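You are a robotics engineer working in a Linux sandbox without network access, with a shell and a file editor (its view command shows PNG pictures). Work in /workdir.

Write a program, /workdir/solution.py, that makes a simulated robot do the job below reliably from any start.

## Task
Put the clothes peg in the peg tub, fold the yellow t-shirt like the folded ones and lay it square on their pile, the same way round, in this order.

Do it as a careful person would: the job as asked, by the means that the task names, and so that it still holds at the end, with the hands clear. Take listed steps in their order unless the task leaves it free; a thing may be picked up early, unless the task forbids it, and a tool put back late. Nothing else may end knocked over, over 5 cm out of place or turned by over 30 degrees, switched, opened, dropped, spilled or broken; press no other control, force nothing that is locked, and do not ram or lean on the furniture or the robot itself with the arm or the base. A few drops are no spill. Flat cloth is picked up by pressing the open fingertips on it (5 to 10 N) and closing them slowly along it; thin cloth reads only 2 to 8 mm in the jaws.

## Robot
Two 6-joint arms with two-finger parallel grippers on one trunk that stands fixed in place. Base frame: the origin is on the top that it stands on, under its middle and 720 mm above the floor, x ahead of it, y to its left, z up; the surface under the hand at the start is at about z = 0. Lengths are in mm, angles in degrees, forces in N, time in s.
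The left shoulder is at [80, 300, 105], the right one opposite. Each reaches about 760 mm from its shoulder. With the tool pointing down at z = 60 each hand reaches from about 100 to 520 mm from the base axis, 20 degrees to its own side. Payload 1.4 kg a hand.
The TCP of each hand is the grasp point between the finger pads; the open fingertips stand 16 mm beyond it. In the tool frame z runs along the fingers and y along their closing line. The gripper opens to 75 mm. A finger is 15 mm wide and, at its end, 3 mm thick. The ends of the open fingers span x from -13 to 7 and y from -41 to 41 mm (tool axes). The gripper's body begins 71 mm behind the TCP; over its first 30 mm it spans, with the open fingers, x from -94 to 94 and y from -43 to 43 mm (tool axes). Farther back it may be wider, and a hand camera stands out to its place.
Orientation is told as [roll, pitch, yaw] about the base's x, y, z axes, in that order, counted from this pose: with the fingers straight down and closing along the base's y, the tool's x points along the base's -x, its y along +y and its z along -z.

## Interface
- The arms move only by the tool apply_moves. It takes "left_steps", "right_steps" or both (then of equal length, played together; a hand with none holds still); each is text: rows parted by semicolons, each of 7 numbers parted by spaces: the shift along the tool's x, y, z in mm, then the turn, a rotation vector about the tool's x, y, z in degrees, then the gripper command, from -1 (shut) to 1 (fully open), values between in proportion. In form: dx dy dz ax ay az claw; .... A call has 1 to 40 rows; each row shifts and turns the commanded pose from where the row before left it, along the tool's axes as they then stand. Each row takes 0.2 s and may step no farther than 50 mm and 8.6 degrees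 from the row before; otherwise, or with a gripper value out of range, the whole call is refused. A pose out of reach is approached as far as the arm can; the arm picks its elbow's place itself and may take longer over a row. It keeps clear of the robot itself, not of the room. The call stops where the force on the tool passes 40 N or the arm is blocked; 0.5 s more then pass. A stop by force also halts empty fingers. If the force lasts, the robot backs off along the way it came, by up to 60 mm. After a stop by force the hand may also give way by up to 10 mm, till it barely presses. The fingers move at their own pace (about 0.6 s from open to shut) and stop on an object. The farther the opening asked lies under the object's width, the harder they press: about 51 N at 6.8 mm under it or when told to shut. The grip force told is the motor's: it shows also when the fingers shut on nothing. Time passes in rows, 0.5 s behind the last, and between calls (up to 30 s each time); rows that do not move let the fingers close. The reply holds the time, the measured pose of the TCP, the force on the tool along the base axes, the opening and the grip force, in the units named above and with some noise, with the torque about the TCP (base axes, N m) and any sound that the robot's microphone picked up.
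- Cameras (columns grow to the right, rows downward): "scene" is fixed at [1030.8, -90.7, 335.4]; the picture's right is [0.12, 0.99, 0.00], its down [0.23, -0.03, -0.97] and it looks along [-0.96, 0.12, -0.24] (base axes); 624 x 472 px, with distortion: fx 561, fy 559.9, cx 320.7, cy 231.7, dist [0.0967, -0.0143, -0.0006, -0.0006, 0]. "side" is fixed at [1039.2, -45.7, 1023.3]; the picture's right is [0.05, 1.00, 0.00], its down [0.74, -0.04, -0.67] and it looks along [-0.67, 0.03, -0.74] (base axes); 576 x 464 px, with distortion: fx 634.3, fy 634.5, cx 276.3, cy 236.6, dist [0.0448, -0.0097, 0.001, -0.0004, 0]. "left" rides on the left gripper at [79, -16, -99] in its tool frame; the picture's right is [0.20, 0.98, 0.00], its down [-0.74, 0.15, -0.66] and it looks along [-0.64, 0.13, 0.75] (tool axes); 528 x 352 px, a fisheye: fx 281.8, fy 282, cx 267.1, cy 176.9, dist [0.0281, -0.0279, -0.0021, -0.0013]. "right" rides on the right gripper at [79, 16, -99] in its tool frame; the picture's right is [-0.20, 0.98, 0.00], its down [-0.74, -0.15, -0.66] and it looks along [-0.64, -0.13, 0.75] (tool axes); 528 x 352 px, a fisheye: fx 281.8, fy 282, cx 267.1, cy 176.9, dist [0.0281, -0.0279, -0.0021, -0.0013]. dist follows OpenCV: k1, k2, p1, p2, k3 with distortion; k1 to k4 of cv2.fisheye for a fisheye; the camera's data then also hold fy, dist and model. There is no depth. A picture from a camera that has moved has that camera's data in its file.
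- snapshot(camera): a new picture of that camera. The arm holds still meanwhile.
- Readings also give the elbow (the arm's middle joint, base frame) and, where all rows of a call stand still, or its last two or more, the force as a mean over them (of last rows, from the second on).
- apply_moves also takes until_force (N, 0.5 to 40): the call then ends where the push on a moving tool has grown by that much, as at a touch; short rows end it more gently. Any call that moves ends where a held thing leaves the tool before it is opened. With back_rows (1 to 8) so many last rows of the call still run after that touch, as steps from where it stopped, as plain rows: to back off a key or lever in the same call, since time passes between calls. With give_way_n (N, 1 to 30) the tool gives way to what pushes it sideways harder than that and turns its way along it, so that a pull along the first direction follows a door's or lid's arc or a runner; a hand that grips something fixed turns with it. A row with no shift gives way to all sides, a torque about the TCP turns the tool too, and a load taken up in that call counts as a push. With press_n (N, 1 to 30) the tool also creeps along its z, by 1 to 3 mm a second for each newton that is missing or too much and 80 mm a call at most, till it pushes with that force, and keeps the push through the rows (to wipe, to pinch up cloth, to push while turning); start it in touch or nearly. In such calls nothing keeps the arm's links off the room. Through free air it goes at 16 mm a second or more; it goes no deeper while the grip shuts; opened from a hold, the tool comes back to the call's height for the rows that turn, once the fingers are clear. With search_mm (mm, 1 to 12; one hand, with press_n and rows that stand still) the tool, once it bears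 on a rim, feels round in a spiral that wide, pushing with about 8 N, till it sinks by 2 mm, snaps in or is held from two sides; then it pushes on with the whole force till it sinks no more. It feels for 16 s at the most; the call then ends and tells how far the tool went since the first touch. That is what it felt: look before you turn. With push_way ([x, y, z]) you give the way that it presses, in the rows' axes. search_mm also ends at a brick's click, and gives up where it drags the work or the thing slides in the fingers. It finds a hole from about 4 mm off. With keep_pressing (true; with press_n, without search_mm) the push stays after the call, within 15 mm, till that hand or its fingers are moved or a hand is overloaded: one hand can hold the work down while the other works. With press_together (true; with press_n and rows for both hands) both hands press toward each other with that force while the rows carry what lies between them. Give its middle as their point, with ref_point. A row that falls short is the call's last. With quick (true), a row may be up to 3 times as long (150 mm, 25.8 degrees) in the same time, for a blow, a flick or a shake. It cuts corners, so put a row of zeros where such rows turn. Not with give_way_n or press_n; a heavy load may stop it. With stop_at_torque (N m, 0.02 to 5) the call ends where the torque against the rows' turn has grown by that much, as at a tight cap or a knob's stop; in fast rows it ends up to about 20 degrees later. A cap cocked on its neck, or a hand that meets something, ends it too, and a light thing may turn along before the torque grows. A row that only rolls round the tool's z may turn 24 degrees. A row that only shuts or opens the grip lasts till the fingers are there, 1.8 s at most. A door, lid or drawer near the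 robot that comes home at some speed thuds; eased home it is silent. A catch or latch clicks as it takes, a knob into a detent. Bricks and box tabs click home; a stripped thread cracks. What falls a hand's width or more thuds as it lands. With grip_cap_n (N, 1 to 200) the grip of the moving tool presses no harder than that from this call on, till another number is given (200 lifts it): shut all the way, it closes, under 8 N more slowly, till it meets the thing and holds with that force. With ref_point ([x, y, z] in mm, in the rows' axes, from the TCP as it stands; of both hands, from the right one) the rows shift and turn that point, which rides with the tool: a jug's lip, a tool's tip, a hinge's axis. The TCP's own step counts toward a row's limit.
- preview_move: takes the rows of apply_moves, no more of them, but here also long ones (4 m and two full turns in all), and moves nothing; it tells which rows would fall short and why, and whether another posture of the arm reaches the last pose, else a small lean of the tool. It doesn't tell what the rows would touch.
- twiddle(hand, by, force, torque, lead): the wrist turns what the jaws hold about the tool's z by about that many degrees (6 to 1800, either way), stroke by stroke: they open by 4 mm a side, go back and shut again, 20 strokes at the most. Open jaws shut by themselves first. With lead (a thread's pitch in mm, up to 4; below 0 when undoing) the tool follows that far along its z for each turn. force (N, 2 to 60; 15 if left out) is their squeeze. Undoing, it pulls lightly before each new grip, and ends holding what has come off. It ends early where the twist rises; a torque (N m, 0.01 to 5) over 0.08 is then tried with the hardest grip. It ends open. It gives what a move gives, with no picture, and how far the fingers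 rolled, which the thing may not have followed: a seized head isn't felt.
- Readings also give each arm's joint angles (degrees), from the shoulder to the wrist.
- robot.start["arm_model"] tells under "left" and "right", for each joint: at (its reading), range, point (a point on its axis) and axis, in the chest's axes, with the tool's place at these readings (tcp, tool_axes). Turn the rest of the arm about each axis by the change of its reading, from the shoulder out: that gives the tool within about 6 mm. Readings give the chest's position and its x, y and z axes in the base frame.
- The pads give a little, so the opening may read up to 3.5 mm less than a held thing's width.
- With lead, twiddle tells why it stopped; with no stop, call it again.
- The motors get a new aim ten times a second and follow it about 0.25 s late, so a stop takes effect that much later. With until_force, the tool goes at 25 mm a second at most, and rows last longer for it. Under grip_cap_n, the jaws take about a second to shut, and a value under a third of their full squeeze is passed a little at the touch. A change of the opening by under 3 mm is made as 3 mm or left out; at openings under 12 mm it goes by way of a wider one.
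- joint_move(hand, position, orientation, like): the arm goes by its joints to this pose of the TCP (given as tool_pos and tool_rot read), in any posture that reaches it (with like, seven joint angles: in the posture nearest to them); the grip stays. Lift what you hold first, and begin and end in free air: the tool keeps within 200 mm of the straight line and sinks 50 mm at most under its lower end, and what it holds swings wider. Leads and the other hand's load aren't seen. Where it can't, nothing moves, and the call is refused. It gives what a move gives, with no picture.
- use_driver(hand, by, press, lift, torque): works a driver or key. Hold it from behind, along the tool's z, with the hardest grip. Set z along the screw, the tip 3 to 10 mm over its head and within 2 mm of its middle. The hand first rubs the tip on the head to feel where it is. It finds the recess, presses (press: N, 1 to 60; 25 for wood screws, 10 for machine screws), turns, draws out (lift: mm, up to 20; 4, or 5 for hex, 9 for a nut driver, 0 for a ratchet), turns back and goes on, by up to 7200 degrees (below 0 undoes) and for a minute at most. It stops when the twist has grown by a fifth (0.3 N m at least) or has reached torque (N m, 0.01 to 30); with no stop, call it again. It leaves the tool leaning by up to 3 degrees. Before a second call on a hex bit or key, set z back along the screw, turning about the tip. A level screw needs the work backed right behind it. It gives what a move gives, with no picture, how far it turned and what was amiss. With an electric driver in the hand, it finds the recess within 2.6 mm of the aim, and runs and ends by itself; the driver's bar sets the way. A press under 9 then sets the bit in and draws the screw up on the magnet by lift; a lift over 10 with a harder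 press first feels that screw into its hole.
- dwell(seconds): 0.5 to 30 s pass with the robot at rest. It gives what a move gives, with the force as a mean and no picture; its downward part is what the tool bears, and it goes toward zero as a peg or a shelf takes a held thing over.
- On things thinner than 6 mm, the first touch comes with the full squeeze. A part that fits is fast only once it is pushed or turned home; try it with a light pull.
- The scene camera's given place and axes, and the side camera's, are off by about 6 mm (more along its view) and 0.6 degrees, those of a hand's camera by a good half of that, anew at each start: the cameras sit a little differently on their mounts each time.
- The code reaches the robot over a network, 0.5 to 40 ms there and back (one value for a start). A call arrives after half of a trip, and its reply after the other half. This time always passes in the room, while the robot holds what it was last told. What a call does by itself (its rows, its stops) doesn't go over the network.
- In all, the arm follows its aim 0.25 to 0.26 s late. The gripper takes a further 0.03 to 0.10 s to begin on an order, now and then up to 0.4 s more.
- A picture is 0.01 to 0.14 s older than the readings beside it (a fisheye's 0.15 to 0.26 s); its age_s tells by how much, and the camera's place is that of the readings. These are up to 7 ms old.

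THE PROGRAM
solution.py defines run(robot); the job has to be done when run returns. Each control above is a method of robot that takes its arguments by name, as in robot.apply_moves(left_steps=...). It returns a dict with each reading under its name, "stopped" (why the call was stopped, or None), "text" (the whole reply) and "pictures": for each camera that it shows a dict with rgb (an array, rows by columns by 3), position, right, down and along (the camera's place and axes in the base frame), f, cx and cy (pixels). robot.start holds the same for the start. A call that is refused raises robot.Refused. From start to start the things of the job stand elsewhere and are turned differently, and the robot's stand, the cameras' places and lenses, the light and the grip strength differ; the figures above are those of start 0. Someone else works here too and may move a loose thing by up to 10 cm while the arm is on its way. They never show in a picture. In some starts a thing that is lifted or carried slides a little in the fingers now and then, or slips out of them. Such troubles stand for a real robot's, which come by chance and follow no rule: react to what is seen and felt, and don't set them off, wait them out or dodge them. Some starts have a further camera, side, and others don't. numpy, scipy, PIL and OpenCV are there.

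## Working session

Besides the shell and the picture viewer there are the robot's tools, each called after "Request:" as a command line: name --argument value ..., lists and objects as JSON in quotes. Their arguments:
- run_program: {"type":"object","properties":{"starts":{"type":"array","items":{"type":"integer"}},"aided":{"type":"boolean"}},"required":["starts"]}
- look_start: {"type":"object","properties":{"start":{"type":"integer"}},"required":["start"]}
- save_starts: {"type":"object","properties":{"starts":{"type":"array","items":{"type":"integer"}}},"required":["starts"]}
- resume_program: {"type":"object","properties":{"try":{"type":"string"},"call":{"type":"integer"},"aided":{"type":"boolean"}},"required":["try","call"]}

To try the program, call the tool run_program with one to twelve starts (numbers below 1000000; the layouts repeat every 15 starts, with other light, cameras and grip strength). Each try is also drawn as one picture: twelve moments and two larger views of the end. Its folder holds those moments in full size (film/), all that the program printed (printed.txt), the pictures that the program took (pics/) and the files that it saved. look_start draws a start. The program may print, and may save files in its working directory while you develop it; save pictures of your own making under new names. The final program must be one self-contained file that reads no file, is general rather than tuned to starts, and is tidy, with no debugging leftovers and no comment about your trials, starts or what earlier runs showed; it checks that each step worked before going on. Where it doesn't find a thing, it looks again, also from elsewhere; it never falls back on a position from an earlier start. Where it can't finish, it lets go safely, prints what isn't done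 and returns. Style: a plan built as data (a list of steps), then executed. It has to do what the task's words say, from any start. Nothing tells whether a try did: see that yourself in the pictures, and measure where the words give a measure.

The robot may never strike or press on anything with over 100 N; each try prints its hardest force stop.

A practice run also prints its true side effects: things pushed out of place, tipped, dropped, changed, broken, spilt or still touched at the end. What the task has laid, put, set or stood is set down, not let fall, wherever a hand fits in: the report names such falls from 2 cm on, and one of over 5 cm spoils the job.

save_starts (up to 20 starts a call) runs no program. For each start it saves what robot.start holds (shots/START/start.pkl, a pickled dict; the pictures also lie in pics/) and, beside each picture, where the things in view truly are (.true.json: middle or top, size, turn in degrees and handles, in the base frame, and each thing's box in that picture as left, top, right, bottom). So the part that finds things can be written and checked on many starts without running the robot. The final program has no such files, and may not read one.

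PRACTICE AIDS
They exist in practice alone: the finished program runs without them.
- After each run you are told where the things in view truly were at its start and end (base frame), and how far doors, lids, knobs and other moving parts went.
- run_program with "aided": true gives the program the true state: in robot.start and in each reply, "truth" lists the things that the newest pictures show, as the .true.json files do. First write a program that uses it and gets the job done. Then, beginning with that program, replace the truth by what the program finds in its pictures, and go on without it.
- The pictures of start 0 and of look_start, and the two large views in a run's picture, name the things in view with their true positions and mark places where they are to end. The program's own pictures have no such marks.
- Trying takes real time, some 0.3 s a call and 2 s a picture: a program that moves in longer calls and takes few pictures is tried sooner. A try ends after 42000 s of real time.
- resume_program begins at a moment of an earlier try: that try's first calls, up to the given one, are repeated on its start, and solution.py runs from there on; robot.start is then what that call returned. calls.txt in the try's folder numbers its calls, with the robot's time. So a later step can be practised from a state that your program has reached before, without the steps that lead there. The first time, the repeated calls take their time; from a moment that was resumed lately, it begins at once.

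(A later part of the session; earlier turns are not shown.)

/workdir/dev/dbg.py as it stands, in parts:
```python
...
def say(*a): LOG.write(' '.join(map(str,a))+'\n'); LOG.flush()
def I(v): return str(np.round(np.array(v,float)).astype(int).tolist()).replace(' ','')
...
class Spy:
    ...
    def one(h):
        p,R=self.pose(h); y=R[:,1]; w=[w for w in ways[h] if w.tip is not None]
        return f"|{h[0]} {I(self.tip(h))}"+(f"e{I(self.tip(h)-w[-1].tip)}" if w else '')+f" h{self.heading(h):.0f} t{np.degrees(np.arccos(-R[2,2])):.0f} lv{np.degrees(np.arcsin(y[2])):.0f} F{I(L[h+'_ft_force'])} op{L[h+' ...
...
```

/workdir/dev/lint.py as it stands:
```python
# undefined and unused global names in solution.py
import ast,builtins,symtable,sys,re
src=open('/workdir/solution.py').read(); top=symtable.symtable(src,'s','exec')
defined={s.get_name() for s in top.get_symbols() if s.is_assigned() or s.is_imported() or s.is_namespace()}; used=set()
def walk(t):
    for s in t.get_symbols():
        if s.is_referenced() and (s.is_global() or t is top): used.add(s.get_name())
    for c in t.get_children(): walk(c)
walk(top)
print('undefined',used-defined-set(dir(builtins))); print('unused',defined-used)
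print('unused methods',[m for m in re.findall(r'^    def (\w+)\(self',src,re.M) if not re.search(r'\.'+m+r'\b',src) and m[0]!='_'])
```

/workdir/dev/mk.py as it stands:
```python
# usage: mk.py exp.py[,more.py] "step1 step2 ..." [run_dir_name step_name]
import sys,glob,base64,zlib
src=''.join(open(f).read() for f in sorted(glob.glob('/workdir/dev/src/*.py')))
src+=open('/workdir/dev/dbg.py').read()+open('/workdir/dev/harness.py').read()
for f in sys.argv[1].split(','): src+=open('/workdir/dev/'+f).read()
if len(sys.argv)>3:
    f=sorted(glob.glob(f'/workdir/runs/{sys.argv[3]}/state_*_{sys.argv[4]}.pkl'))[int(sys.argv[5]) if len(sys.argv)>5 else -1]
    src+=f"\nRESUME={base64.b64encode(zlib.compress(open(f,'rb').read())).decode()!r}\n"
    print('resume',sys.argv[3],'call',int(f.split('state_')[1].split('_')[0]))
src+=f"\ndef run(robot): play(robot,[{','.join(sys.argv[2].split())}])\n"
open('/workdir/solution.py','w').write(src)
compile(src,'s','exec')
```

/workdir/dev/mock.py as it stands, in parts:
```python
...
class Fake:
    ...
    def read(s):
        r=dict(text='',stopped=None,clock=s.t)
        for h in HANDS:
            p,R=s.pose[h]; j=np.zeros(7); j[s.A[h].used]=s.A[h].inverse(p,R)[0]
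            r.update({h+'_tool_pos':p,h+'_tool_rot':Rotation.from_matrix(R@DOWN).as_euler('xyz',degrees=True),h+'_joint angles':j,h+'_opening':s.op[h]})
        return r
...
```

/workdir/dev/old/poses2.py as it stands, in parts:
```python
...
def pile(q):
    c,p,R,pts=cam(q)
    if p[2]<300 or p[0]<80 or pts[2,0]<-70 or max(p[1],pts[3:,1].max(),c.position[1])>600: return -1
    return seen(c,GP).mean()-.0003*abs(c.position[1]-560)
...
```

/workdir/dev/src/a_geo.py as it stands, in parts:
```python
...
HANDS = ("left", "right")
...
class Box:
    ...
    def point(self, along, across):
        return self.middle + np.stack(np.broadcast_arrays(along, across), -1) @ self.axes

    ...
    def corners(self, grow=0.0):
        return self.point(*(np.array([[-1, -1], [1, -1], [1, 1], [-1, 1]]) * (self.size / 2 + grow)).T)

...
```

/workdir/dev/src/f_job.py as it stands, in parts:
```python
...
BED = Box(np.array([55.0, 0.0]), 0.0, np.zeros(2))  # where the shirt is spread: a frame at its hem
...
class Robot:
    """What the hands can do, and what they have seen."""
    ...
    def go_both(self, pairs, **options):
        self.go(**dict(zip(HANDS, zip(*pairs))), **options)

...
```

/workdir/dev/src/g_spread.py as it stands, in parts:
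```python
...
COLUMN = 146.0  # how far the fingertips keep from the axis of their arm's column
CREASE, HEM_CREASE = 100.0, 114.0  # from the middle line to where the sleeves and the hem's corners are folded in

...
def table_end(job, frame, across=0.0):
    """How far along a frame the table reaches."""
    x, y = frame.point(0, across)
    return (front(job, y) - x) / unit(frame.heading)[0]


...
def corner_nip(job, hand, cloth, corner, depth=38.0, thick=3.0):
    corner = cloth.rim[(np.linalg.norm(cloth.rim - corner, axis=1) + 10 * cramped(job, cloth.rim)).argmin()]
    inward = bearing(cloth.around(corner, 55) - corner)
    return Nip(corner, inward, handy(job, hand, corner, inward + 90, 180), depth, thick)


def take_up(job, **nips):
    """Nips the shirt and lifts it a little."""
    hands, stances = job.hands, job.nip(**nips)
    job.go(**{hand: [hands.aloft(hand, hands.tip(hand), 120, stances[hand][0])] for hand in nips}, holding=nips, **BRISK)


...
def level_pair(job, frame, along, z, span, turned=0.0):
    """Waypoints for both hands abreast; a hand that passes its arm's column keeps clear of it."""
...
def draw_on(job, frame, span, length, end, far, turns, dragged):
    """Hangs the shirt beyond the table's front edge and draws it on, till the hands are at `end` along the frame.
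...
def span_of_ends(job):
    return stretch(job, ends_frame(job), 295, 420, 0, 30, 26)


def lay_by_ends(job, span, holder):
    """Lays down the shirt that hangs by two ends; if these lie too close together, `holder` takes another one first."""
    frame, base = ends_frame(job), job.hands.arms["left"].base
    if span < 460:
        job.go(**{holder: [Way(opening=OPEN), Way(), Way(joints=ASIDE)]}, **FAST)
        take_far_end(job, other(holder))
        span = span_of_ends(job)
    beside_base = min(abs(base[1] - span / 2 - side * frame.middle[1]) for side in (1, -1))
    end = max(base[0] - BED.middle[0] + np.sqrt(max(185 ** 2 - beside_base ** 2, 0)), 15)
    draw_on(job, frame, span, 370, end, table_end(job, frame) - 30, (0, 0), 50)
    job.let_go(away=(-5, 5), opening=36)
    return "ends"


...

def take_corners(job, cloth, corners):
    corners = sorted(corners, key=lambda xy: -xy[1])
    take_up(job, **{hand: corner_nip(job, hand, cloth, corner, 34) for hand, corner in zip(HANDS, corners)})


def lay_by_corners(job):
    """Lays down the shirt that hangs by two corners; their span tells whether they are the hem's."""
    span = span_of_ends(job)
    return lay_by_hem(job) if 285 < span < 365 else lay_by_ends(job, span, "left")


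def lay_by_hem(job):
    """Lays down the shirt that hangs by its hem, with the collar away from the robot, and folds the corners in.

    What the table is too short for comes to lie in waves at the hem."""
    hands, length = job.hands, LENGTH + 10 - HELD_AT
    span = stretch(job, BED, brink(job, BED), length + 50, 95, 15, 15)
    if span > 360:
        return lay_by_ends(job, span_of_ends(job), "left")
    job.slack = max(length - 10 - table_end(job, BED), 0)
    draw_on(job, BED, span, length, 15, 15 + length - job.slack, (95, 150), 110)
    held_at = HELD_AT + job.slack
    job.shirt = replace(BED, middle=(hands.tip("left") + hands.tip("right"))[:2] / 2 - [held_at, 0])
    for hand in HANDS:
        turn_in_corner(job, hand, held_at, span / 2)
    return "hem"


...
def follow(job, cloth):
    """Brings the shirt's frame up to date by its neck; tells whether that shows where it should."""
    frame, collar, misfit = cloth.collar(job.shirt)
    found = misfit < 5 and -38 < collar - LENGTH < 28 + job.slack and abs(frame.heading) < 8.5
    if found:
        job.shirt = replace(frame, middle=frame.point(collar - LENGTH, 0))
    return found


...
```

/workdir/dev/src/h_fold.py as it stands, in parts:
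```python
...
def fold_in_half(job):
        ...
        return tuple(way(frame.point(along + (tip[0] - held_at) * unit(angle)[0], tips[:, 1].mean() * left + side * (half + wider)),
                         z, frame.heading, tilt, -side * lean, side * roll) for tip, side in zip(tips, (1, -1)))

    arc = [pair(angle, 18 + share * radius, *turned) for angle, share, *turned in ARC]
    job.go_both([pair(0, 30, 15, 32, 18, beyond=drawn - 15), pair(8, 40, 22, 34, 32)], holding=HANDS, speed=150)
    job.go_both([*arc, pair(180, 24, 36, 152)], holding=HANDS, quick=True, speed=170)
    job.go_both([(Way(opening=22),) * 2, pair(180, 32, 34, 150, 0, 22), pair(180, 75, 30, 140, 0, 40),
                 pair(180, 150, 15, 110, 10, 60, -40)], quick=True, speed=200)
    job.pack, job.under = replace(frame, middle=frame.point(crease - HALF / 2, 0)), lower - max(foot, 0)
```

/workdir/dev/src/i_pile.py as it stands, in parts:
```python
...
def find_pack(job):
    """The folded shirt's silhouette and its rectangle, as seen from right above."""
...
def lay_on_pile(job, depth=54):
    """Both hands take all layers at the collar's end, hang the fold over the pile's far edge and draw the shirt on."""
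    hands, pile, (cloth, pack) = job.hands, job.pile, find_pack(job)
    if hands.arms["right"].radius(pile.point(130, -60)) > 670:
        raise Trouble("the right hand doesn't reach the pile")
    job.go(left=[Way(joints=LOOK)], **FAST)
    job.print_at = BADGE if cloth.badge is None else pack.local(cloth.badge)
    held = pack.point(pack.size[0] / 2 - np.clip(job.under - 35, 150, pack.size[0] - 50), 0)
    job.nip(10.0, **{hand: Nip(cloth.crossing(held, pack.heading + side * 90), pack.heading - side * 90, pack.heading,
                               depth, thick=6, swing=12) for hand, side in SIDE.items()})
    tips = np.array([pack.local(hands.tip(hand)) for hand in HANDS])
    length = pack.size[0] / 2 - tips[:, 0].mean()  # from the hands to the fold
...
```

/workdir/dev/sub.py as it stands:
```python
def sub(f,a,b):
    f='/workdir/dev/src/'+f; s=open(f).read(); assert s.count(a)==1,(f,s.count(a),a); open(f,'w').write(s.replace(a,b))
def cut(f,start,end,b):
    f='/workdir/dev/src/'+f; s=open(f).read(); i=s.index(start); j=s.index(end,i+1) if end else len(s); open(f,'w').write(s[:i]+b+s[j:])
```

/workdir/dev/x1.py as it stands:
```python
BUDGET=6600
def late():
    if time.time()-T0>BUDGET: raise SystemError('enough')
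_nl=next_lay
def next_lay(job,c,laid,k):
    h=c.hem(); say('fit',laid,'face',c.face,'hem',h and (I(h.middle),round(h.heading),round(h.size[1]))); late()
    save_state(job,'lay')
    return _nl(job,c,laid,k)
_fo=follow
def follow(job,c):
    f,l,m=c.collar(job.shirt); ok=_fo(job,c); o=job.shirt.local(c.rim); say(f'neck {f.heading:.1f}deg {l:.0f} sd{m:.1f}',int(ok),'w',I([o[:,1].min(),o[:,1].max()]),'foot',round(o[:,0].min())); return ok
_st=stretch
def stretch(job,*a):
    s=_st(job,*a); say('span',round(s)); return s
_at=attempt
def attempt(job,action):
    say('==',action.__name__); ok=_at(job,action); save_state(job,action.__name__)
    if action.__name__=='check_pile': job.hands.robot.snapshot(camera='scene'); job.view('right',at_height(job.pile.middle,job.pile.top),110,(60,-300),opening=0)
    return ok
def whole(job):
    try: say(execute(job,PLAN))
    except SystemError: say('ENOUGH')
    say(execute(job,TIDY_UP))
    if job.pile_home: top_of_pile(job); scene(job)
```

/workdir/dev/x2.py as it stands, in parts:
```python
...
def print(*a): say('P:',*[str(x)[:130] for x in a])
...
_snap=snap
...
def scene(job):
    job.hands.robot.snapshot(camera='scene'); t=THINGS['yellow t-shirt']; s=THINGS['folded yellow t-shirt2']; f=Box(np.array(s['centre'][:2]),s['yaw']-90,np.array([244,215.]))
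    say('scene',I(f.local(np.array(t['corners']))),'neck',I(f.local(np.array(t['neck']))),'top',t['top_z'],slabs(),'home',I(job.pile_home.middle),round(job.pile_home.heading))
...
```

```bash
cd /workdir; cat > /tmp/e1.py <<'EOF'
exec(open('/workdir/dev/sub.py').read())
sub('g_spread.py','table_end(job, frame) - 30, (0, 0), 50)','table_end(job, frame) - 75, (0, 0), 50)')
sub('g_spread.py','CREASE, HEM_CREASE = 100.0, 114.0','CREASE, HEM_CREASE = 98.0, 110.0')
cut('g_spread.py','def take_corners','def lay_by_hem','''def take_corners(job, cloth, corners):
    """Both hands take a corner each; gives the hand that has the second one."""
    takers = HANDS if corners[0][1] > corners[1][1] else HANDS[::-1]
    take_up(job, **{hand: corner_nip(job, hand, cloth, corners[takers.index(hand)], 34) for hand in HANDS})
    return takers[1]


def lay_by_corners(job, holder):
    """Lays down the shirt that hangs by two corners; their span tells whether they are the hem's."""
    span = span_of_ends(job)
    return lay_by_hem(job) if 285 < span < 365 else lay_by_ends(job, span, holder)


''')
sub('g_spread.py','''        take_corners(job, cloth, corners)
        return lay_by_corners(job)''','''        return lay_by_corners(job, take_corners(job, cloth, corners))''')
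sub('g_spread.py','''    job.slack = max(length - 10 - table_end(job, BED), 0)
    draw_on(job, BED, span, length, 15, 15 + length - job.slack, (95, 150), 110)
''','''    draw_on(job, BED, span, length, 15, 15 + length, (95, 150), 110)
    excess = length - 30 - table_end(job, BED)
    job.slack = excess if excess > 20 else 0.0
    if job.slack:
        path = (15, 5 + 20 * np.sqrt(job.slack)), (95, 110), (15, 14)
        job.go_both([level_pair(job, BED, along, z, span, 150) for along, z in path], holding=HANDS, speed=170)
''')
sub('g_spread.py','found = misfit < 5 and','found = misfit < 4.2 and')
sub('h_fold.py','lower - max(foot, 0)','lower - max(foot + job.slack, 0)')
sub('i_pile.py','''    hands, pile, (cloth, pack) = job.hands, job.pile, find_pack(job)
''','''    hands, pile, (cloth, pack) = job.hands, replace(job.pile, middle=job.pile.point(0, -4)), find_pack(job)
''')
EOF
python3 /tmp/e1.py; grep -h '^neck' runs/070_start*/log.txt | awk '{print $4,$5}' | sort | uniq -c | sort -k2 | awk '{printf "%s:%s(%s) ",$2,$3,$1}'; echo; python3 dev/sum2.py 070 190 187; python3 dev/mk.py x2.py,x1.py "spread_shirt" 070_start190 lay 1; grep -n "lay" dev/harness.py | head; cat dev/harness.py | head -80
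```

```text
sd0.9:0(1) sd1.0:0(1) sd1.0:1(2) sd1.1:0(2) sd1.1:1(4) sd1.2:0(2) sd1.2:1(4) sd1.3:0(3) sd1.3:1(6) sd1.4:0(1) sd1.4:1(6) sd1.5:1(1) sd1.6:1(6) sd1.7:1(2) sd1.8:1(3) sd18.5:0(1) sd2.0:1(1) sd2.2:1(6) sd2.4:0(1) sd2.4:1(4) sd2.5:1(1) sd2.6:1(1) sd2.7:1(1) sd2.9:1(1) sd3.0:1(1) sd3.1:1(1) sd3.3:1(1) sd3.8:0(1) sd3.9:1(2) sd4.1:1(1) sd4.2:1(1) sd4.7:1(2) sd6.1:0(1) sd6.2:0(1) sd6.4:0(1) sd6.8:0(2) sd7.1:0(1) 
187 L7 0:- s562 1:Efh s311 n(-3.8,431,1.2) 2:H s489 3:Eh s304 n(-3.0,445,1.0) 4:H s473 5:Eh s307 n(-2.5,393,1.2) 6:H s520 7:Eh s294 n(-1.8,396,1.3) 8:H s485 9:Eh s303 n(-3.2,410,1.1) 10:H s511 11:Eh s305 n(2.2,402,0.9) 12:H s469 13:Eh s297 n(4.8,378,1.4) 14:H s483 15:Eh s315 n(4.0,421,2.4) 16:Hh s292 17:Hfh s327 n(-11.2,456,3.8) 18:H s412 s546 19:E s430 s496 20:Eh ENOUGH <the pile doesn't stand where it should.> <the pile doesn't stand where it should.> <the pile doesn't stand where it should.> scene [[-36,-219],[6,-640],[104,-655],[-8,-197]] neck [23,-578] top 48.0 [3 6776
190 L10 0:- s508 1:Eh s323 n(2.0,483,4.7) #fold !fold_inw-slip <a move was cut short (stopped in row 4 (ri> n(0.8,484,2.7) 
     9:pack [236,220] out [-20,24] badge [-23,-5] under 236 own [[-45,-43],[-21,61],[-19,4],[51,-84]] top 43.0 <something sticks out of the folded t-shirt> 10:-f s317 s484 11:Ef s449 s594 12:E s445 s554 13:E s418 s520 14:E s393 s555 15:Efh s397 s418 s524 16:E s487 17:E s457 s535 18:Eh s449 s489 19:Eh ENOUGH 6796
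resume 070_start190 call 92
22:def play(robot,steps):

# ---- dev harness: steps with saved states
RESUME=None
def pack(v): return ('Box',v.__dict__) if isinstance(v,Box) else v
def unpack(v): return Box(**v[1]) if isinstance(v,tuple) and len(v)==2 and isinstance(v[0],str) and v[0]=='Box' else v
def save_state(job,name):
    h=job.hands
    st=dict(start={k:v for k,v in h.robot.start.items() if k in('arm_model','chest position')},errors={k:a.errors for k,a in h.arms.items()},
            command=h.command,settled=h.settled,lag=h.lag,aperture=h.aperture,mounts=h.mounts,ncall=NCALL[0],things=dict(THINGS),
            attrs={k:pack(v) for k,v in job.__dict__.items() if k not in('hands','pics','pictures')})
    pickle.dump(st,open(f'state_{NCALL[0]:03d}_{name}.pkl','wb'))
def make_job(robot,cls):
    if RESUME is None: return cls(Spy(robot))
    import base64,zlib
    st=pickle.loads(zlib.decompress(base64.b64decode(RESUME))); THINGS.update(st['things']); NCALL[0]=st['ncall']
    spy=Spy(robot,{**st['start'],**robot.start,'pictures':{h:dict(rgb=0,position=[0]*3,right=[0]*3,down=[0]*3,along=[0]*3,f=1,cx=1,cy=1) for h in HANDS}})
    if 'left_tool_pos' not in spy.start: spy.start.update({k:v for k,v in robot.dwell(seconds=0.5).items() if k!='pictures'}); NCALL[0]+=1; note(spy.start)
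    job=cls(spy); h=job.hands
    for k in HANDS: h.arms[k].errors=st['errors'][k]
    h.command,h.settled,h.lag,h.aperture,h.mounts=st['command'],st['settled'],st['lag'],st['aperture'],st['mounts']; job.__dict__.update({k:unpack(v) for k,v in st['attrs'].items()})
    return job
def play(robot,steps):
    job=make_job(robot,Robot)
    try:
        for f in steps:
            say('==',f.__name__); f(job); save_state(job,f.__name__)
    except Exception:
        import traceback; say('FAILED',traceback.format_exc()[-700:])
    finally: dump(job)
```

```bash
cd /workdir; python3 dev/mk.py x2.py,x1.py "spread_shirt fold_sides fold_in_half check_pack" 070_start190 lay 1; python3 dev/lint.py | tail -5
```

```text
resume 070_start190 call 92
undefined set()
unused {'peek', 'whole', 'run', 'cKDTree', 'checked', '_snap', 'CL', 'fix'}
unused methods ['on_level']
```

Request:
resume_program --try "070_start190" --call 92 --aided true

```text
start 190: the program ran to its end; ended at 214 s after 77 calls; force stops 0; side effects: none; picture: runs/071_start190/film.png
truly, at the start (base frame, mm): clothes peg middle [374.0, -14.0, 9.0], turned 114.0 degrees; tub top [228.0, -201.0, 4.0], turned 34.0 degrees; yellow t-shirt middle [216.0, 217.0, 26.0], its own corners (two of the hem, then the upper outer ends) [[264.0, 251.0, 6.0], [249.0, 200.0, 2.0], [199.0, 247.0, 1.0], [250.0, 75.0, 7.0]], the middle of its top edge [185.0, 170.0, 2.0], 20% lying open; peg tub middle [228.0, -201.0, 25.0], turned 34.0 degrees; chute plate middle [375.0, -535.0, 35.0], turned 90.0 degrees; coin plate middle [315.0, -535.0, 38.0], turned 90.0 degrees; parts block middle [283.0, -535.0, 24.0], turned 90.0 degrees; price sign middle [263.0, -535.0, 48.0], turned 90.0 degrees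; centre rod middle [210.0, -535.0, 70.0], turned 90.0 degrees; dosing wheel middle [113.0, -535.0, 21.0], turned 90.0 degrees; coin box middle [292.0, -661.0, 51.0], turned 105.0 degrees; folded yellow t-shirt middle [173.0, 626.0, 31.0], turned 88.0 degrees; folded yellow t-shirt middle [177.0, 630.0, 52.0], turned 87.0 degrees; folded yellow t-shirt middle [179.0, 634.0, 10.0], turned 86.0 degrees
truly, at the end (base frame, mm): clothes peg middle [371.0, -298.0, 13.0], turned -1.0 degrees; tub top [374.0, -302.0, 4.0], turned 0.0 degrees; yellow t-shirt middle [265.0, 13.0, 18.0], its own corners (two of the hem, then the upper outer ends) [[180.0, -24.0, 5.0], [225.0, 62.0, 5.0], [271.0, 57.0, 18.0], [269.0, 40.0, 18.0]], the middle of its top edge [168.0, 12.0, 5.0], 25% lying open; centre rod middle [210.0, -535.0, 70.0], turned 90.0 degrees; price sign middle [263.0, -535.0, 48.0], turned 90.0 degrees; coin plate middle [315.0, -535.0, 38.0], turned 90.0 degrees; chute plate middle [375.0, -535.0, 35.0], turned 90.0 degrees; parts block middle [283.0, -535.0, 24.0], turned 90.0 degrees; peg tub middle [374.0, -302.0, 25.0], turned 0.0 degrees; coin box middle [292.0, -661.0, 51.0], turned 105.0 degrees; dosing wheel middle [113.0, -535.0, 21.0], turned 90.0 degrees; domed lid middle [148.0, -665.0, 24.0], turned 90.0 degrees
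```

```bash
cd /workdir; grep -v '^\[' runs/071_start190/log.txt | cut -c1-220; grep -E 'lay_by_hem|draw_on' runs/071_start190/log.txt | cut -c1-260; cat dev/pick.py | head -30
```

```text
== spread_shirt
fit None face 1 hem ('[381,83]', -170, 339)
span 324
neck -0.5deg 470 sd3.5 1 w [-223,239] foot 45
== fold_sides
neck -0.8deg 481 sd3.7 1 w [-217,237] foot 48
neck 0.8deg 482 sd3.2 1 w [-227,120] foot 54
neck 0.8deg 482 sd4.7 0 w [-132,123] foot 55
neck 0.8deg 480 sd4.3 0 w [-130,110] foot 55
neck 0.8deg 482 sd4.8 0 w [-103,110] foot 57
== fold_in_half
neck 0.5deg 481 sd4.7 0 w [-99,110] foot 55
== check_pack
pack [256,17] -4 [197,218] out [-23,12] badge [28,-16] under 153 own [[-73,-46],[-35,43],[12,41],[11,24]] top 49.0
FAILED Traceback (most recent call last):
  File "solution.py", line 1999, in play
    say('==',f.__name__); f(job); save_state(job,f.__name__)
                          ~^^^^^
  File "solution.py", line 1772, in check_pack
    raise Trouble("the folded t-shirt isn't of the size of those on the pile")
<run_path>.Trouble: the folded t-shirt isn't of the size of those on the pile

[105 681s 125+5.2] draw_on |l [73,150,15]e[3,-4,1] h-150 t1 lv1 F[2,0,3] op2.4 |r [70,-150,17]e[0,4,3] h150 t1 lv-1 F[1,0,1] op2.2
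[106 724s 128+2.9] lay_by_hem |l [74,151,13]e[4,-3,-1] h-150 t1 lv1 F[3,0,2] op2.4 |r [69,-152,16]e[-1,3,2] h150 t1 lv-1 F[2,-1,3] op2.2
# pick.py run start:index ... : orthos of the index-th overlook ; env X window, R res, C columns
exec(open('/workdir/dev/off.py').read())
run=sys.argv[1]; ims=[]; res=float(os.environ.get('R',1.4)); C=int(os.environ.get('C',3))
X=[int(v) for v in os.environ.get('X','30,600,-300,340').split(',')]
for a in sys.argv[2:]:
    s,*ks=a.split(':'); d=f'{run}_start{s}'; P=load(d)
    G=[g for g in groups_of(P)[int(os.environ.get('SKIP',8)):] if len(g)==2 and {p.hand for p in g}=={'left','right'}]
    for k in ks:
        if not -len(G)<=int(k)<len(G): continue
        im=ortho(G[int(k)],*X,res=res,z=float(os.environ.get('Z',3))); cv2.putText(im,f'{s}:{k}',(5,18),0,.6,(255,255,255),2); ims.append(im)
while len(ims)%C: ims.append(ims[0]*0)
cv2.imwrite('/workdir/view/a.png',np.vstack([np.hstack(ims[i:i+C]) for i in range(0,len(ims),C)]))
```

```bash
cd /workdir; SKIP=0 R=1.4 C=4 X=20,520,-260,270 python3 dev/pick.py 071 190:1:2:5:6; ls runs/071_start190/ runs/071_start190/pics | head -60 | tr '\n' ' '
```

```text
runs/071_start190/: calls.txt film film.png log.txt pics printed.txt rec.pkl solution.py state_095_lay.pkl state_113_spread_shirt.pkl state_156_fold_sides.pkl state_166_fold_in_half.pkl  runs/071_start190/pics: 109_right.json 109_right.png 111_left.json 111_left.png 112_right.json 112_right.png 133_left.json 133_left.png 134_right.json 134_right.png 137_left.json 137_left.png 138_right.json 138_right.png 148_left.json 148_left.png 149_right.json 149_right.png 160_left.json 160_left.png 161_right.json 161_right.png 171_left.json 171_left.png 172_right.json 172_right.png 182_left.json 182_left.png 183_right.json 183_right.png 185_left.json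 185_left.png 186_right.json 186_right.png 198_left.json 198_left.png 
```

View /workdir/view/a.png

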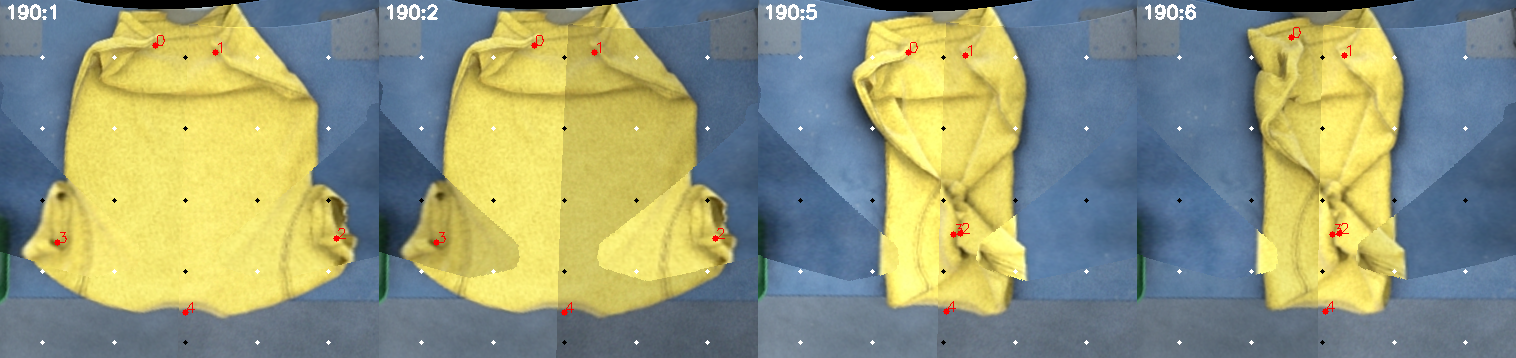

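```bash
cd /workdir; grep -E 'fold_in_half|nip' runs/071_start190/log.txt | tail -12 | cut -c1-230; ls runs/071_start190/film; python3 - <<'EOF'
import cv2,glob,numpy as np
f=sorted(glob.glob('/workdir/runs/071_start190/film/*.png'))
a=cv2.imread('/workdir/runs/071_start190/pics/198_left.png')
ims=[a]+[cv2.resize(cv2.imread(x),(440,352)) for x in f[-3:-1]]
cv2.imwrite('/workdir/view/a.png',np.hstack(ims))
EOF
```

```text
[148 1476s 182+1.8] nip |r [134,-126,80]e[0,0,3] h1 t8 lv8 F[1,0,0] op35.9
[149 1484s 183+0.7] nip |r [133,-126,43]e[-1,0,3] h1 t8 lv8 F[4,2,3] op35.9
[150 1494s 184+0.8] nip |r [134,-126,17]e[0,0,-1] h1 t8 lv8 F[4,1,3] op35.9
[151 1513s 185+1.7] nip |r [132,-119,-5]e[-2,-9,-3] h1 t6 lv6 F[0,-2,6] op3.2
== fold_in_half
[160 1581s 194+2.4] nip |l [413,85,80]e[1,-3,0] h-32 t11 lv-10 F[10,-4,4] op49.7 |r [410,-75,78]e[1,2,-2] h34 t11 lv10 F[-6,-2,-3] op50.0
[161 1586s 195+0.9] nip |l [409,88,38]e[-2,0,-5] h-31 t11 lv-11 F[4,-2,1] op49.7 |r [410,-77,45]e[1,1,2] h33 t11 lv10 F[9,5,3] op50.0
[162 1591s 196+0.7] nip |l [412,88,24]e[1,0,4] h-32 t10 lv-10 F[4,-3,2] op49.7 |r [408,-77,18]e[-1,1,-2] h33 t10 lv10 F[4,2,2] op50.0
[163 1610s 198+2.2] nip |l [400,75,0]e[1,6,1] h-31 t10 lv-10 F[5,0,8] op6.2 |r [397,-65,3]e[0,-7,4] h33 t10 lv9 F[2,0,8] op3.2
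[164 1643s 200+2.4] fold_in_half |l [579,83,41]e[-3,0,1] h-39 t38 lv1 F[0,0,0] op4.1 |r [575,-67,42]e[-4,2,2] h40 t38 lv-2 F[-11,-3,0] op3.0
[165 1716s 204+3.7] fold_in_half |l [199,80,25]e[0,1,1] h-145 t36 lv31 F[0,0,3] op3.8 |r [207,-71,25]e[1,2,1] h146 t36 lv-31 F[3,3,1] op3.2
[166 1769s 211+6.8] fold_in_half |l [239,140,148]e[1,1,-2] h-110 t18 lv15 F[-2,3,-2] op21.9 |r [245,-132,151]e[-2,1,1] h111 t18 lv-15 F[-3,-4,-5] op22.1
00_0s.png
01_17s.png
02_37s.png
03_55s.png
04_71s.png
05_85s.png
06_104s.png
07_118s.png
08_141s.png
09_167s.png
10_187s.png
11_214s.png
```

View /workdir/view/a.png

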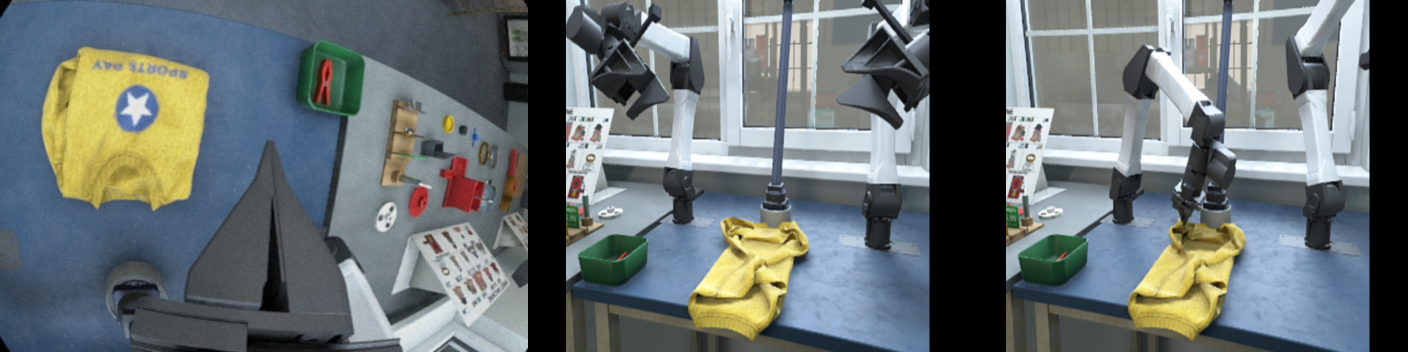

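```bash
cd /workdir; cat dev/dbg.py
```

```text
import time, pickle, sys
LOG=open('log.txt','w'); T0=time.time(); THINGS={}; NCALL=[0]; REC=[]; CL=[]
def say(*a): LOG.write(' '.join(map(str,a))+'\n'); LOG.flush()
def I(v): return str(np.round(np.array(v,float)).astype(int).tolist()).replace(' ','')
def note(r):
    for t in r.get('truth') or []:
        n=t['name']
        if n.startswith('folded'): n+=str(int(t['centre'][2]//21))
        THINGS[n]=t
class Spy:
    def __init__(s,robot,start=None): s.r=robot; s.start=start or robot.start; s.Refused=robot.Refused; note(robot.start)
    def __getattr__(s,n):
        def f(**k):
            r=getattr(s.r,n)(**k); NCALL[0]+=1; note(r); return r
        return f
_move=Hands.move
def move(self,ways,*a,**k):
    t=self.reading['clock']; ok=_move(self,ways,*a,**k); L=self.reading; s=THINGS.get('yellow t-shirt'); f=sys._getframe(1)
    while f.f_code.co_name in('go','go_both'): f=f.f_back
    def one(h):
        p,R=self.pose(h); y=R[:,1]; w=[w for w in ways[h] if w.tip is not None]
        return f"|{h[0]} {I(self.tip(h))}"+(f"e{I(self.tip(h)-w[-1].tip)}" if w else '')+f" h{self.heading(h):.0f} t{np.degrees(np.arccos(-R[2,2])):.0f} lv{np.degrees(np.arcsin(y[2])):.0f} F{I(L[h+'_ft_force'])} op{L[h+'_opening']}"
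    say(f"[{NCALL[0]} {time.time()-T0:.0f}s {L['clock']:.0f}+{L['clock']-t:.1f}] {f.f_code.co_name}",*[x[:170] for x in L['text'].split('\n') if not x.startswith(('stops so far','left_','right_','left joints','right joints','chest','clock'))],*[one(h) for h in ways],*(['T',I(np.array(s['own_corners']+[s['neck']]))] if s and f.f_code.co_name in('overlook','view','stretch') else []))
    if f.f_code.co_name.startswith(SNAP) and ok: snap(self)
    return ok
SNAP=()
Hands.move=move
_pic=Hands.picture
def picture(self,hand):
    p=_pic(self,hand); p.call=NCALL[0]; p.truth=dict(THINGS); REC.append(p); return p
Hands.picture=picture
def dump(job):
    pickle.dump(dict(pics=[p.__dict__ for p in REC],errors={h:job.hands.arms[h].errors for h in HANDS},boxes={k:v.__dict__ for k,v in job.__dict__.items() if isinstance(v,Box)}),open('rec.pkl','wb'))
def snap(hands):
    try: hands.robot.snapshot(camera='side')
    except Exception as e: hands.robot.snapshot(camera='scene')
```

```bash
cd /workdir; cat > dev/x3.py <<'EOF'
SNAP=('fold_in_half',)
def snap(hands):
    _snap(hands); t=THINGS['yellow t-shirt']; say('   true',I(np.array(t['own_corners']+[t['neck']])))
_gb=Robot.go_both
def gb(self,pairs,**o):
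    if sys._getframe(1).f_code.co_name=='fold_in_half' and len(pairs)==5:
        def fold_in_half(p): _gb(self,p,**o)
        fold_in_half(pairs[:2]); fold_in_half(pairs[2:4]); fold_in_half(pairs[4:])
    else:
        def fold_in_half(): _gb(self,pairs,**o)
        fold_in_half() if sys._getframe(1).f_code.co_name=='fold_in_half' else _gb(self,pairs,**o)
Robot.go_both=gb
EOF
python3 dev/mk.py x2.py,x1.py,x3.py "fold_in_half peek" 071_start190 fold_sides
```

```text
resume 071_start190 call 156
```

Request:
resume_program --try "071_start190" --call 156 --aided true

```text
start 190: the program ran to its end; ended at 215 s after 20 calls; force stops 0; side effects: none; picture: runs/072_start190/film.png
truly, at the start (base frame, mm): clothes peg middle [374.0, -14.0, 9.0], turned 114.0 degrees; tub top [228.0, -201.0, 4.0], turned 34.0 degrees; yellow t-shirt middle [216.0, 217.0, 26.0], its own corners (two of the hem, then the upper outer ends) [[264.0, 251.0, 6.0], [249.0, 200.0, 2.0], [199.0, 247.0, 1.0], [250.0, 75.0, 7.0]], the middle of its top edge [185.0, 170.0, 2.0], 20% lying open; peg tub middle [228.0, -201.0, 25.0], turned 34.0 degrees; chute plate middle [375.0, -535.0, 35.0], turned 90.0 degrees; coin plate middle [315.0, -535.0, 38.0], turned 90.0 degrees; parts block middle [283.0, -535.0, 24.0], turned 90.0 degrees; price sign middle [263.0, -535.0, 48.0], turned 90.0 degrees; centre rod middle [210.0, -535.0, 70.0], turned 90.0 degrees; dosing wheel middle [113.0, -535.0, 21.0], turned 90.0 degrees; coin box middle [292.0, -661.0, 51.0], turned 105.0 degrees; folded yellow t-shirt middle [173.0, 626.0, 31.0], turned 88.0 degrees; folded yellow t-shirt middle [177.0, 630.0, 52.0], turned 87.0 degrees; folded yellow t-shirt middle [179.0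, 634.0, 10.0], turned 86.0 degrees
truly, at the end (base frame, mm): clothes peg middle [371.0, -298.0, 13.0], turned -1.0 degrees; tub top [374.0, -302.0, 4.0], turned 0.0 degrees; yellow t-shirt middle [265.0, 12.0, 18.0], its own corners (two of the hem, then the upper outer ends) [[184.0, -21.0, 6.0], [228.0, 62.0, 5.0], [277.0, 61.0, 20.0], [263.0, 49.0, 15.0]], the middle of its top edge [148.0, 6.0, 2.0], 26% lying open; centre rod middle [210.0, -535.0, 70.0], turned 90.0 degrees; price sign middle [263.0, -535.0, 48.0], turned 90.0 degrees; coin plate middle [315.0, -535.0, 38.0], turned 90.0 degrees; chute plate middle [375.0, -535.0, 35.0], turned 90.0 degrees; parts block middle [283.0, -535.0, 24.0], turned 90.0 degrees; peg tub middle [374.0, -302.0, 25.0], turned 0.0 degrees; coin box middle [292.0, -661.0, 51.0], turned 105.0 degrees; dosing wheel middle [113.0, -535.0, 21.0], turned 90.0 degrees; domed lid middle [148.0, -665.0, 24.0], turned 90.0 degrees
```

```bash
cd /workdir; grep -E 'true|fold_in_half|pack|overlook' runs/072_start190/log.txt | cut -c1-200; python3 - <<'EOF'
import cv2,glob,numpy as np
f=sorted(glob.glob('/workdir/runs/072_start190/pics/*scene.png'))
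ims=[cv2.imread(x)[170:440,130:480] for x in f[:5]]
f=sorted(glob.glob('/workdir/runs/072_start190/pics/*side.png'))
print(len(f))
if f: ims=[cv2.imread(x)[120:440,130:480] for x in f[:5]]
while len(ims)%3: ims.append(ims[0]*0)
cv2.imwrite('/workdir/view/a.png',cv2.resize(np.vstack([np.hstack(ims[i:i+3]) for i in range(0,len(ims),3)]),None,fx=1.25,fy=1.25))
EOF
```

```text
== fold_in_half
[157 547s 191+0.9] overlook |l [340,191,329] h98 t63 lv-35 F[0,1,2] op74.8 |r [336,-197,330] h-100 t61 lv34 F[1,-1,1] op75.1 T [[72,-44,7],[98,30,9],[347,23,11],[348,14,11],[456,4,-14]]
[164 630s 201+2.9] fold_in_half |l [581,83,42]e[-1,-1,2] h-39 t38 lv2 F[-2,0,-1] op4.1 |r [578,-69,42]e[-2,2,2] h40 t38 lv-1 F[-3,-1,0] op3.2
   true [[262,-30,7],[291,45,9],[544,29,4],[544,19,3],[644,9,44]]
[166 653s 203+2.1] fold_in_half |l [376,81,87]e[2,-1,0] h-92 t44 lv18 F[5,-1,0] op3.8 |r [379,-71,87]e[2,1,-1] h94 t44 lv-18 F[7,2,1] op3.2
   true [[261,-29,7],[292,46,9],[393,42,26],[389,29,27],[422,4,92]]
[168 671s 204+1.7] fold_in_half |l [211,82,56]e[2,2,-1] h-135 t38 lv29 F[2,1,3] op3.8 |r [213,-74,57]e[-2,1,1] h136 t38 lv-29 F[3,2,2] op3.2
   true [[188,-21,7],[231,62,8],[279,61,20],[265,49,16],[187,1,70]]
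[170 681s 205+1.0] fold_in_half |l [200,82,24]e[2,1,0] h-145 t36 lv31 F[1,-1,4] op3.8 |r [204,-74,28]e[-1,0,4] h147 t36 lv-31 F[0,0,2] op3.2
   true [[184,-21,6],[228,63,5],[274,61,19],[261,49,14],[147,4,4]]
[172 726s 212+6.8] fold_in_half |l [238,141,148]e[1,1,-2] h-110 t18 lv15 F[-1,2,-4] op21.9 |r [246,-134,149]e[0,0,-1] h111 t18 lv-15 F[-3,-4,-5] op22.1
   true [[184,-21,6],[228,62,5],[277,61,20],[263,49,15],[148,6,2]]
[174 729s 214+1.9] find_pack |r [253,-487,391] h-44 t63 lv4 F[0,2,-7] op22.1
pack [256,15] -4 [201,221] out [-23,12] badge [29,-15] under 153 own [[-69,-41],[-31,45],[18,48],[5,35]] top 45.0
5
```

View /workdir/view/a.png

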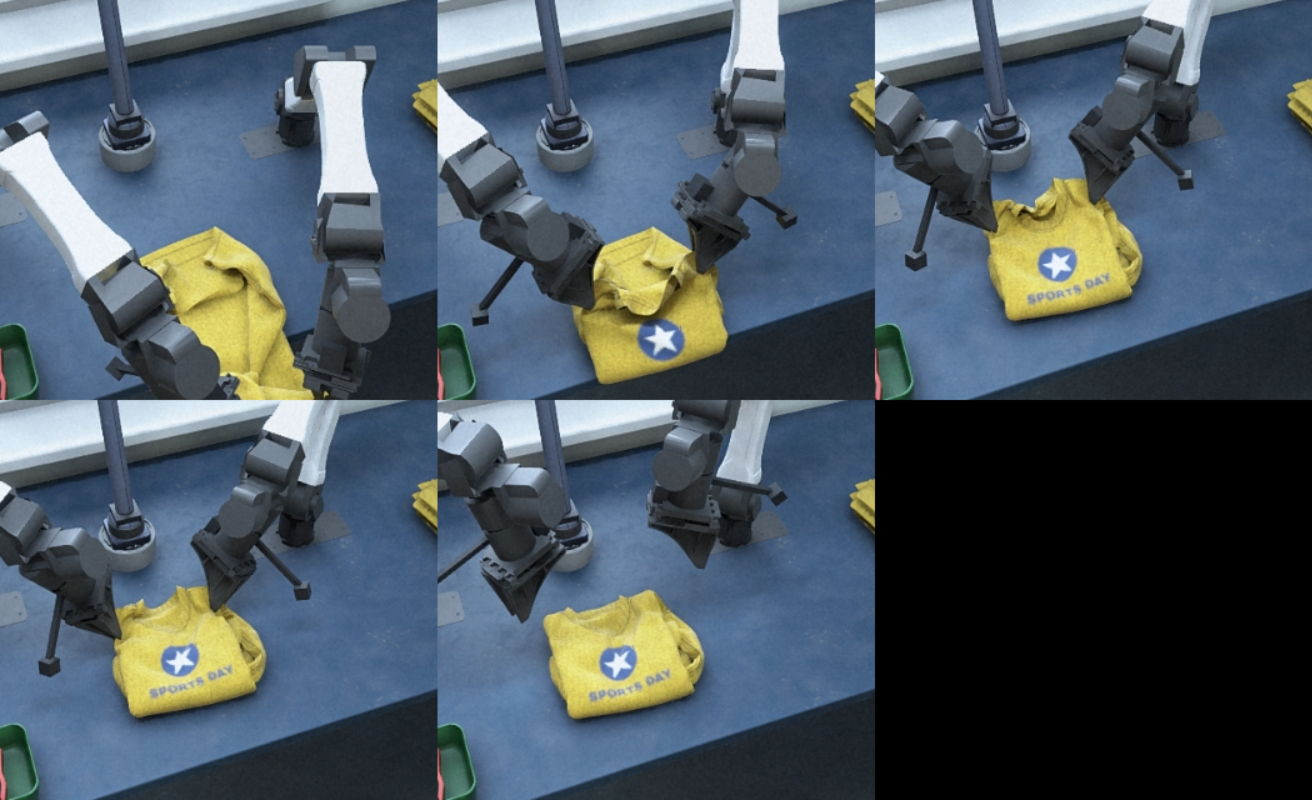

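```bash
cd /workdir; grep -h '^TOP' runs/070_start18[0-3]/log.txt | head -5; cat > dev/x4.py <<'EOF'
ARC = (50, 0.3, 42, 62, 25), (95, 0.38, 42, 95, 15), (125, 0.48, 40, 120, 5), (150, 0.4, 38, 140, 0)
EOF
python3 dev/mk.py x2.py,x1.py,x3.py,x4.py "fold_in_half peek" 071_start190 fold_sides; cat > dev/v3.sh <<'EOF'
grep -E 'true|fold_in_half|pack' runs/$1/log.txt | cut -c1-120; python3 - <<EOP
import cv2,glob,numpy as np
f=sorted(glob.glob('/workdir/runs/$1/pics/*side.png'))
ims=[cv2.imread(x)[170:440,150:460] for x in f[1:5]]
cv2.imwrite('/workdir/view/a.png',np.hstack(ims))
EOP
EOF
```

```text
TOP rim [-118,-101] [114,109] out 3 rect [-1,5] -1 [222,199] badge [21,-1]
TOP rim [-119,-88] [118,130] out 21 rect [2,24] 5 [225,201] badge [25,19]
TOP rim [-120,-114] [115,102] out 6 rect [-1,-4] 3 [225,202] badge [22,-10]
TOP rim [-123,-117] [124,120] out 12 rect [4,5] 4 [230,227] badge [21,11]
TOP rim [-72,-128] [174,114] out 59 rect [49,-10] -7 [223,227] badge [74,-7]
resume 071_start190 call 156
```

Request:
resume_program --try "071_start190" --call 156 --aided true

```text
start 190: the program ran to its end; ended at 210 s after 20 calls; force stops 0; side effects: none; picture: runs/073_start190/film.png
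truly, at the start (base frame, mm): clothes peg middle [374.0, -14.0, 9.0], turned 114.0 degrees; tub top [228.0, -201.0, 4.0], turned 34.0 degrees; yellow t-shirt middle [216.0, 217.0, 26.0], its own corners (two of the hem, then the upper outer ends) [[264.0, 251.0, 6.0], [249.0, 200.0, 2.0], [199.0, 247.0, 1.0], [250.0, 75.0, 7.0]], the middle of its top edge [185.0, 170.0, 2.0], 20% lying open; peg tub middle [228.0, -201.0, 25.0], turned 34.0 degrees; chute plate middle [375.0, -535.0, 35.0], turned 90.0 degrees; coin plate middle [315.0, -535.0, 38.0], turned 90.0 degrees; parts block middle [283.0, -535.0, 24.0], turned 90.0 degrees; price sign middle [263.0, -535.0, 48.0], turned 90.0 degrees; centre rod middle [210.0, -535.0, 70.0], turned 90.0 degrees; dosing wheel middle [113.0, -535.0, 21.0], turned 90.0 degrees; coin box middle [292.0, -661.0, 51.0], turned 105.0 degrees; folded yellow t-shirt middle [173.0, 626.0, 31.0], turned 88.0 degrees; folded yellow t-shirt middle [177.0, 630.0, 52.0], turned 87.0 degrees; folded yellow t-shirt middle [179.0, 634.0, 10.0], turned 86.0 degrees
truly, at the end (base frame, mm): clothes peg middle [371.0, -298.0, 13.0], turned -1.0 degrees; tub top [374.0, -302.0, 4.0], turned 0.0 degrees; yellow t-shirt middle [275.0, 10.0, 19.0], its own corners (two of the hem, then the upper outer ends) [[210.0, -27.0, 5.0], [257.0, 60.0, 8.0], [299.0, 70.0, 23.0], [271.0, 38.0, 19.0]], the middle of its top edge [145.0, 3.0, 2.0], 27% lying open; centre rod middle [210.0, -535.0, 70.0], turned 90.0 degrees; price sign middle [263.0, -535.0, 48.0], turned 90.0 degrees; coin plate middle [315.0, -535.0, 38.0], turned 90.0 degrees; chute plate middle [375.0, -535.0, 35.0], turned 90.0 degrees; parts block middle [283.0, -535.0, 24.0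], turned 90.0 degrees; peg tub middle [374.0, -302.0, 25.0], turned 0.0 degrees; coin box middle [292.0, -661.0, 51.0], turned 105.0 degrees; dosing wheel middle [113.0, -535.0, 21.0], turned 90.0 degrees; domed lid middle [148.0, -665.0, 24.0], turned 90.0 degrees
```

```bash
cd /workdir; sh dev/v3.sh 073_start190
```

```text
== fold_in_half
[164 84s 200+2.3] fold_in_half |l [580,84,41]e[-2,0,1] h-39 t38 lv2 F[-9,2,-1] op4.1 |r [576,-67,43]e[-3,3,3] h40 t38 lv
   true [[260,-27,7],[290,48,9],[542,30,5],[542,20,4],[643,10,44]]
[166 110s 202+2.2] fold_in_half |l [376,82,91]e[2,0,0] h-92 t44 lv18 F[6,-2,2] op3.8 |r [378,-71,90]e[2,1,-1] h94 t44 lv
   true [[259,-26,7],[290,48,9],[393,45,24],[373,36,17],[422,5,96]]
[168 131s 203+1.5] fold_in_half |l [227,80,96]e[3,0,0] h-132 t38 lv28 F[4,-1,3] op3.8 |r [229,-72,97]e[-1,2,2] h133 t38 
   true [[213,-21,7],[257,58,11],[303,69,23],[273,39,21],[239,-6,112]]
[170 152s 205+1.2] fold_in_half |l [200,81,25]e[2,0,1] h-145 t36 lv31 F[1,0,2] op3.8 |r [206,-76,26]e[1,-1,2] h147 t36 l
   true [[209,-27,5],[256,60,8],[296,70,23],[270,39,18],[143,0,14]]
[172 173s 207+2.1] fold_in_half |l [238,141,147]e[1,1,-3] h-109 t18 lv15 F[-1,4,-5] op21.9 |r [247,-134,149]e[0,0,-1] h1
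   true [[210,-27,5],[257,60,8],[299,70,23],[271,38,19],[145,3,2]]
[174 175s 209+2.0] find_pack |r [253,-486,394] h-44 t63 lv5 F[-1,3,-7] op22.1
pack [260,10] -4 [215,220] out [-17,11] badge [19,-11] under 153 own [[-48,-40],[-7,50],[35,62],[9,29]] top 50.0
```

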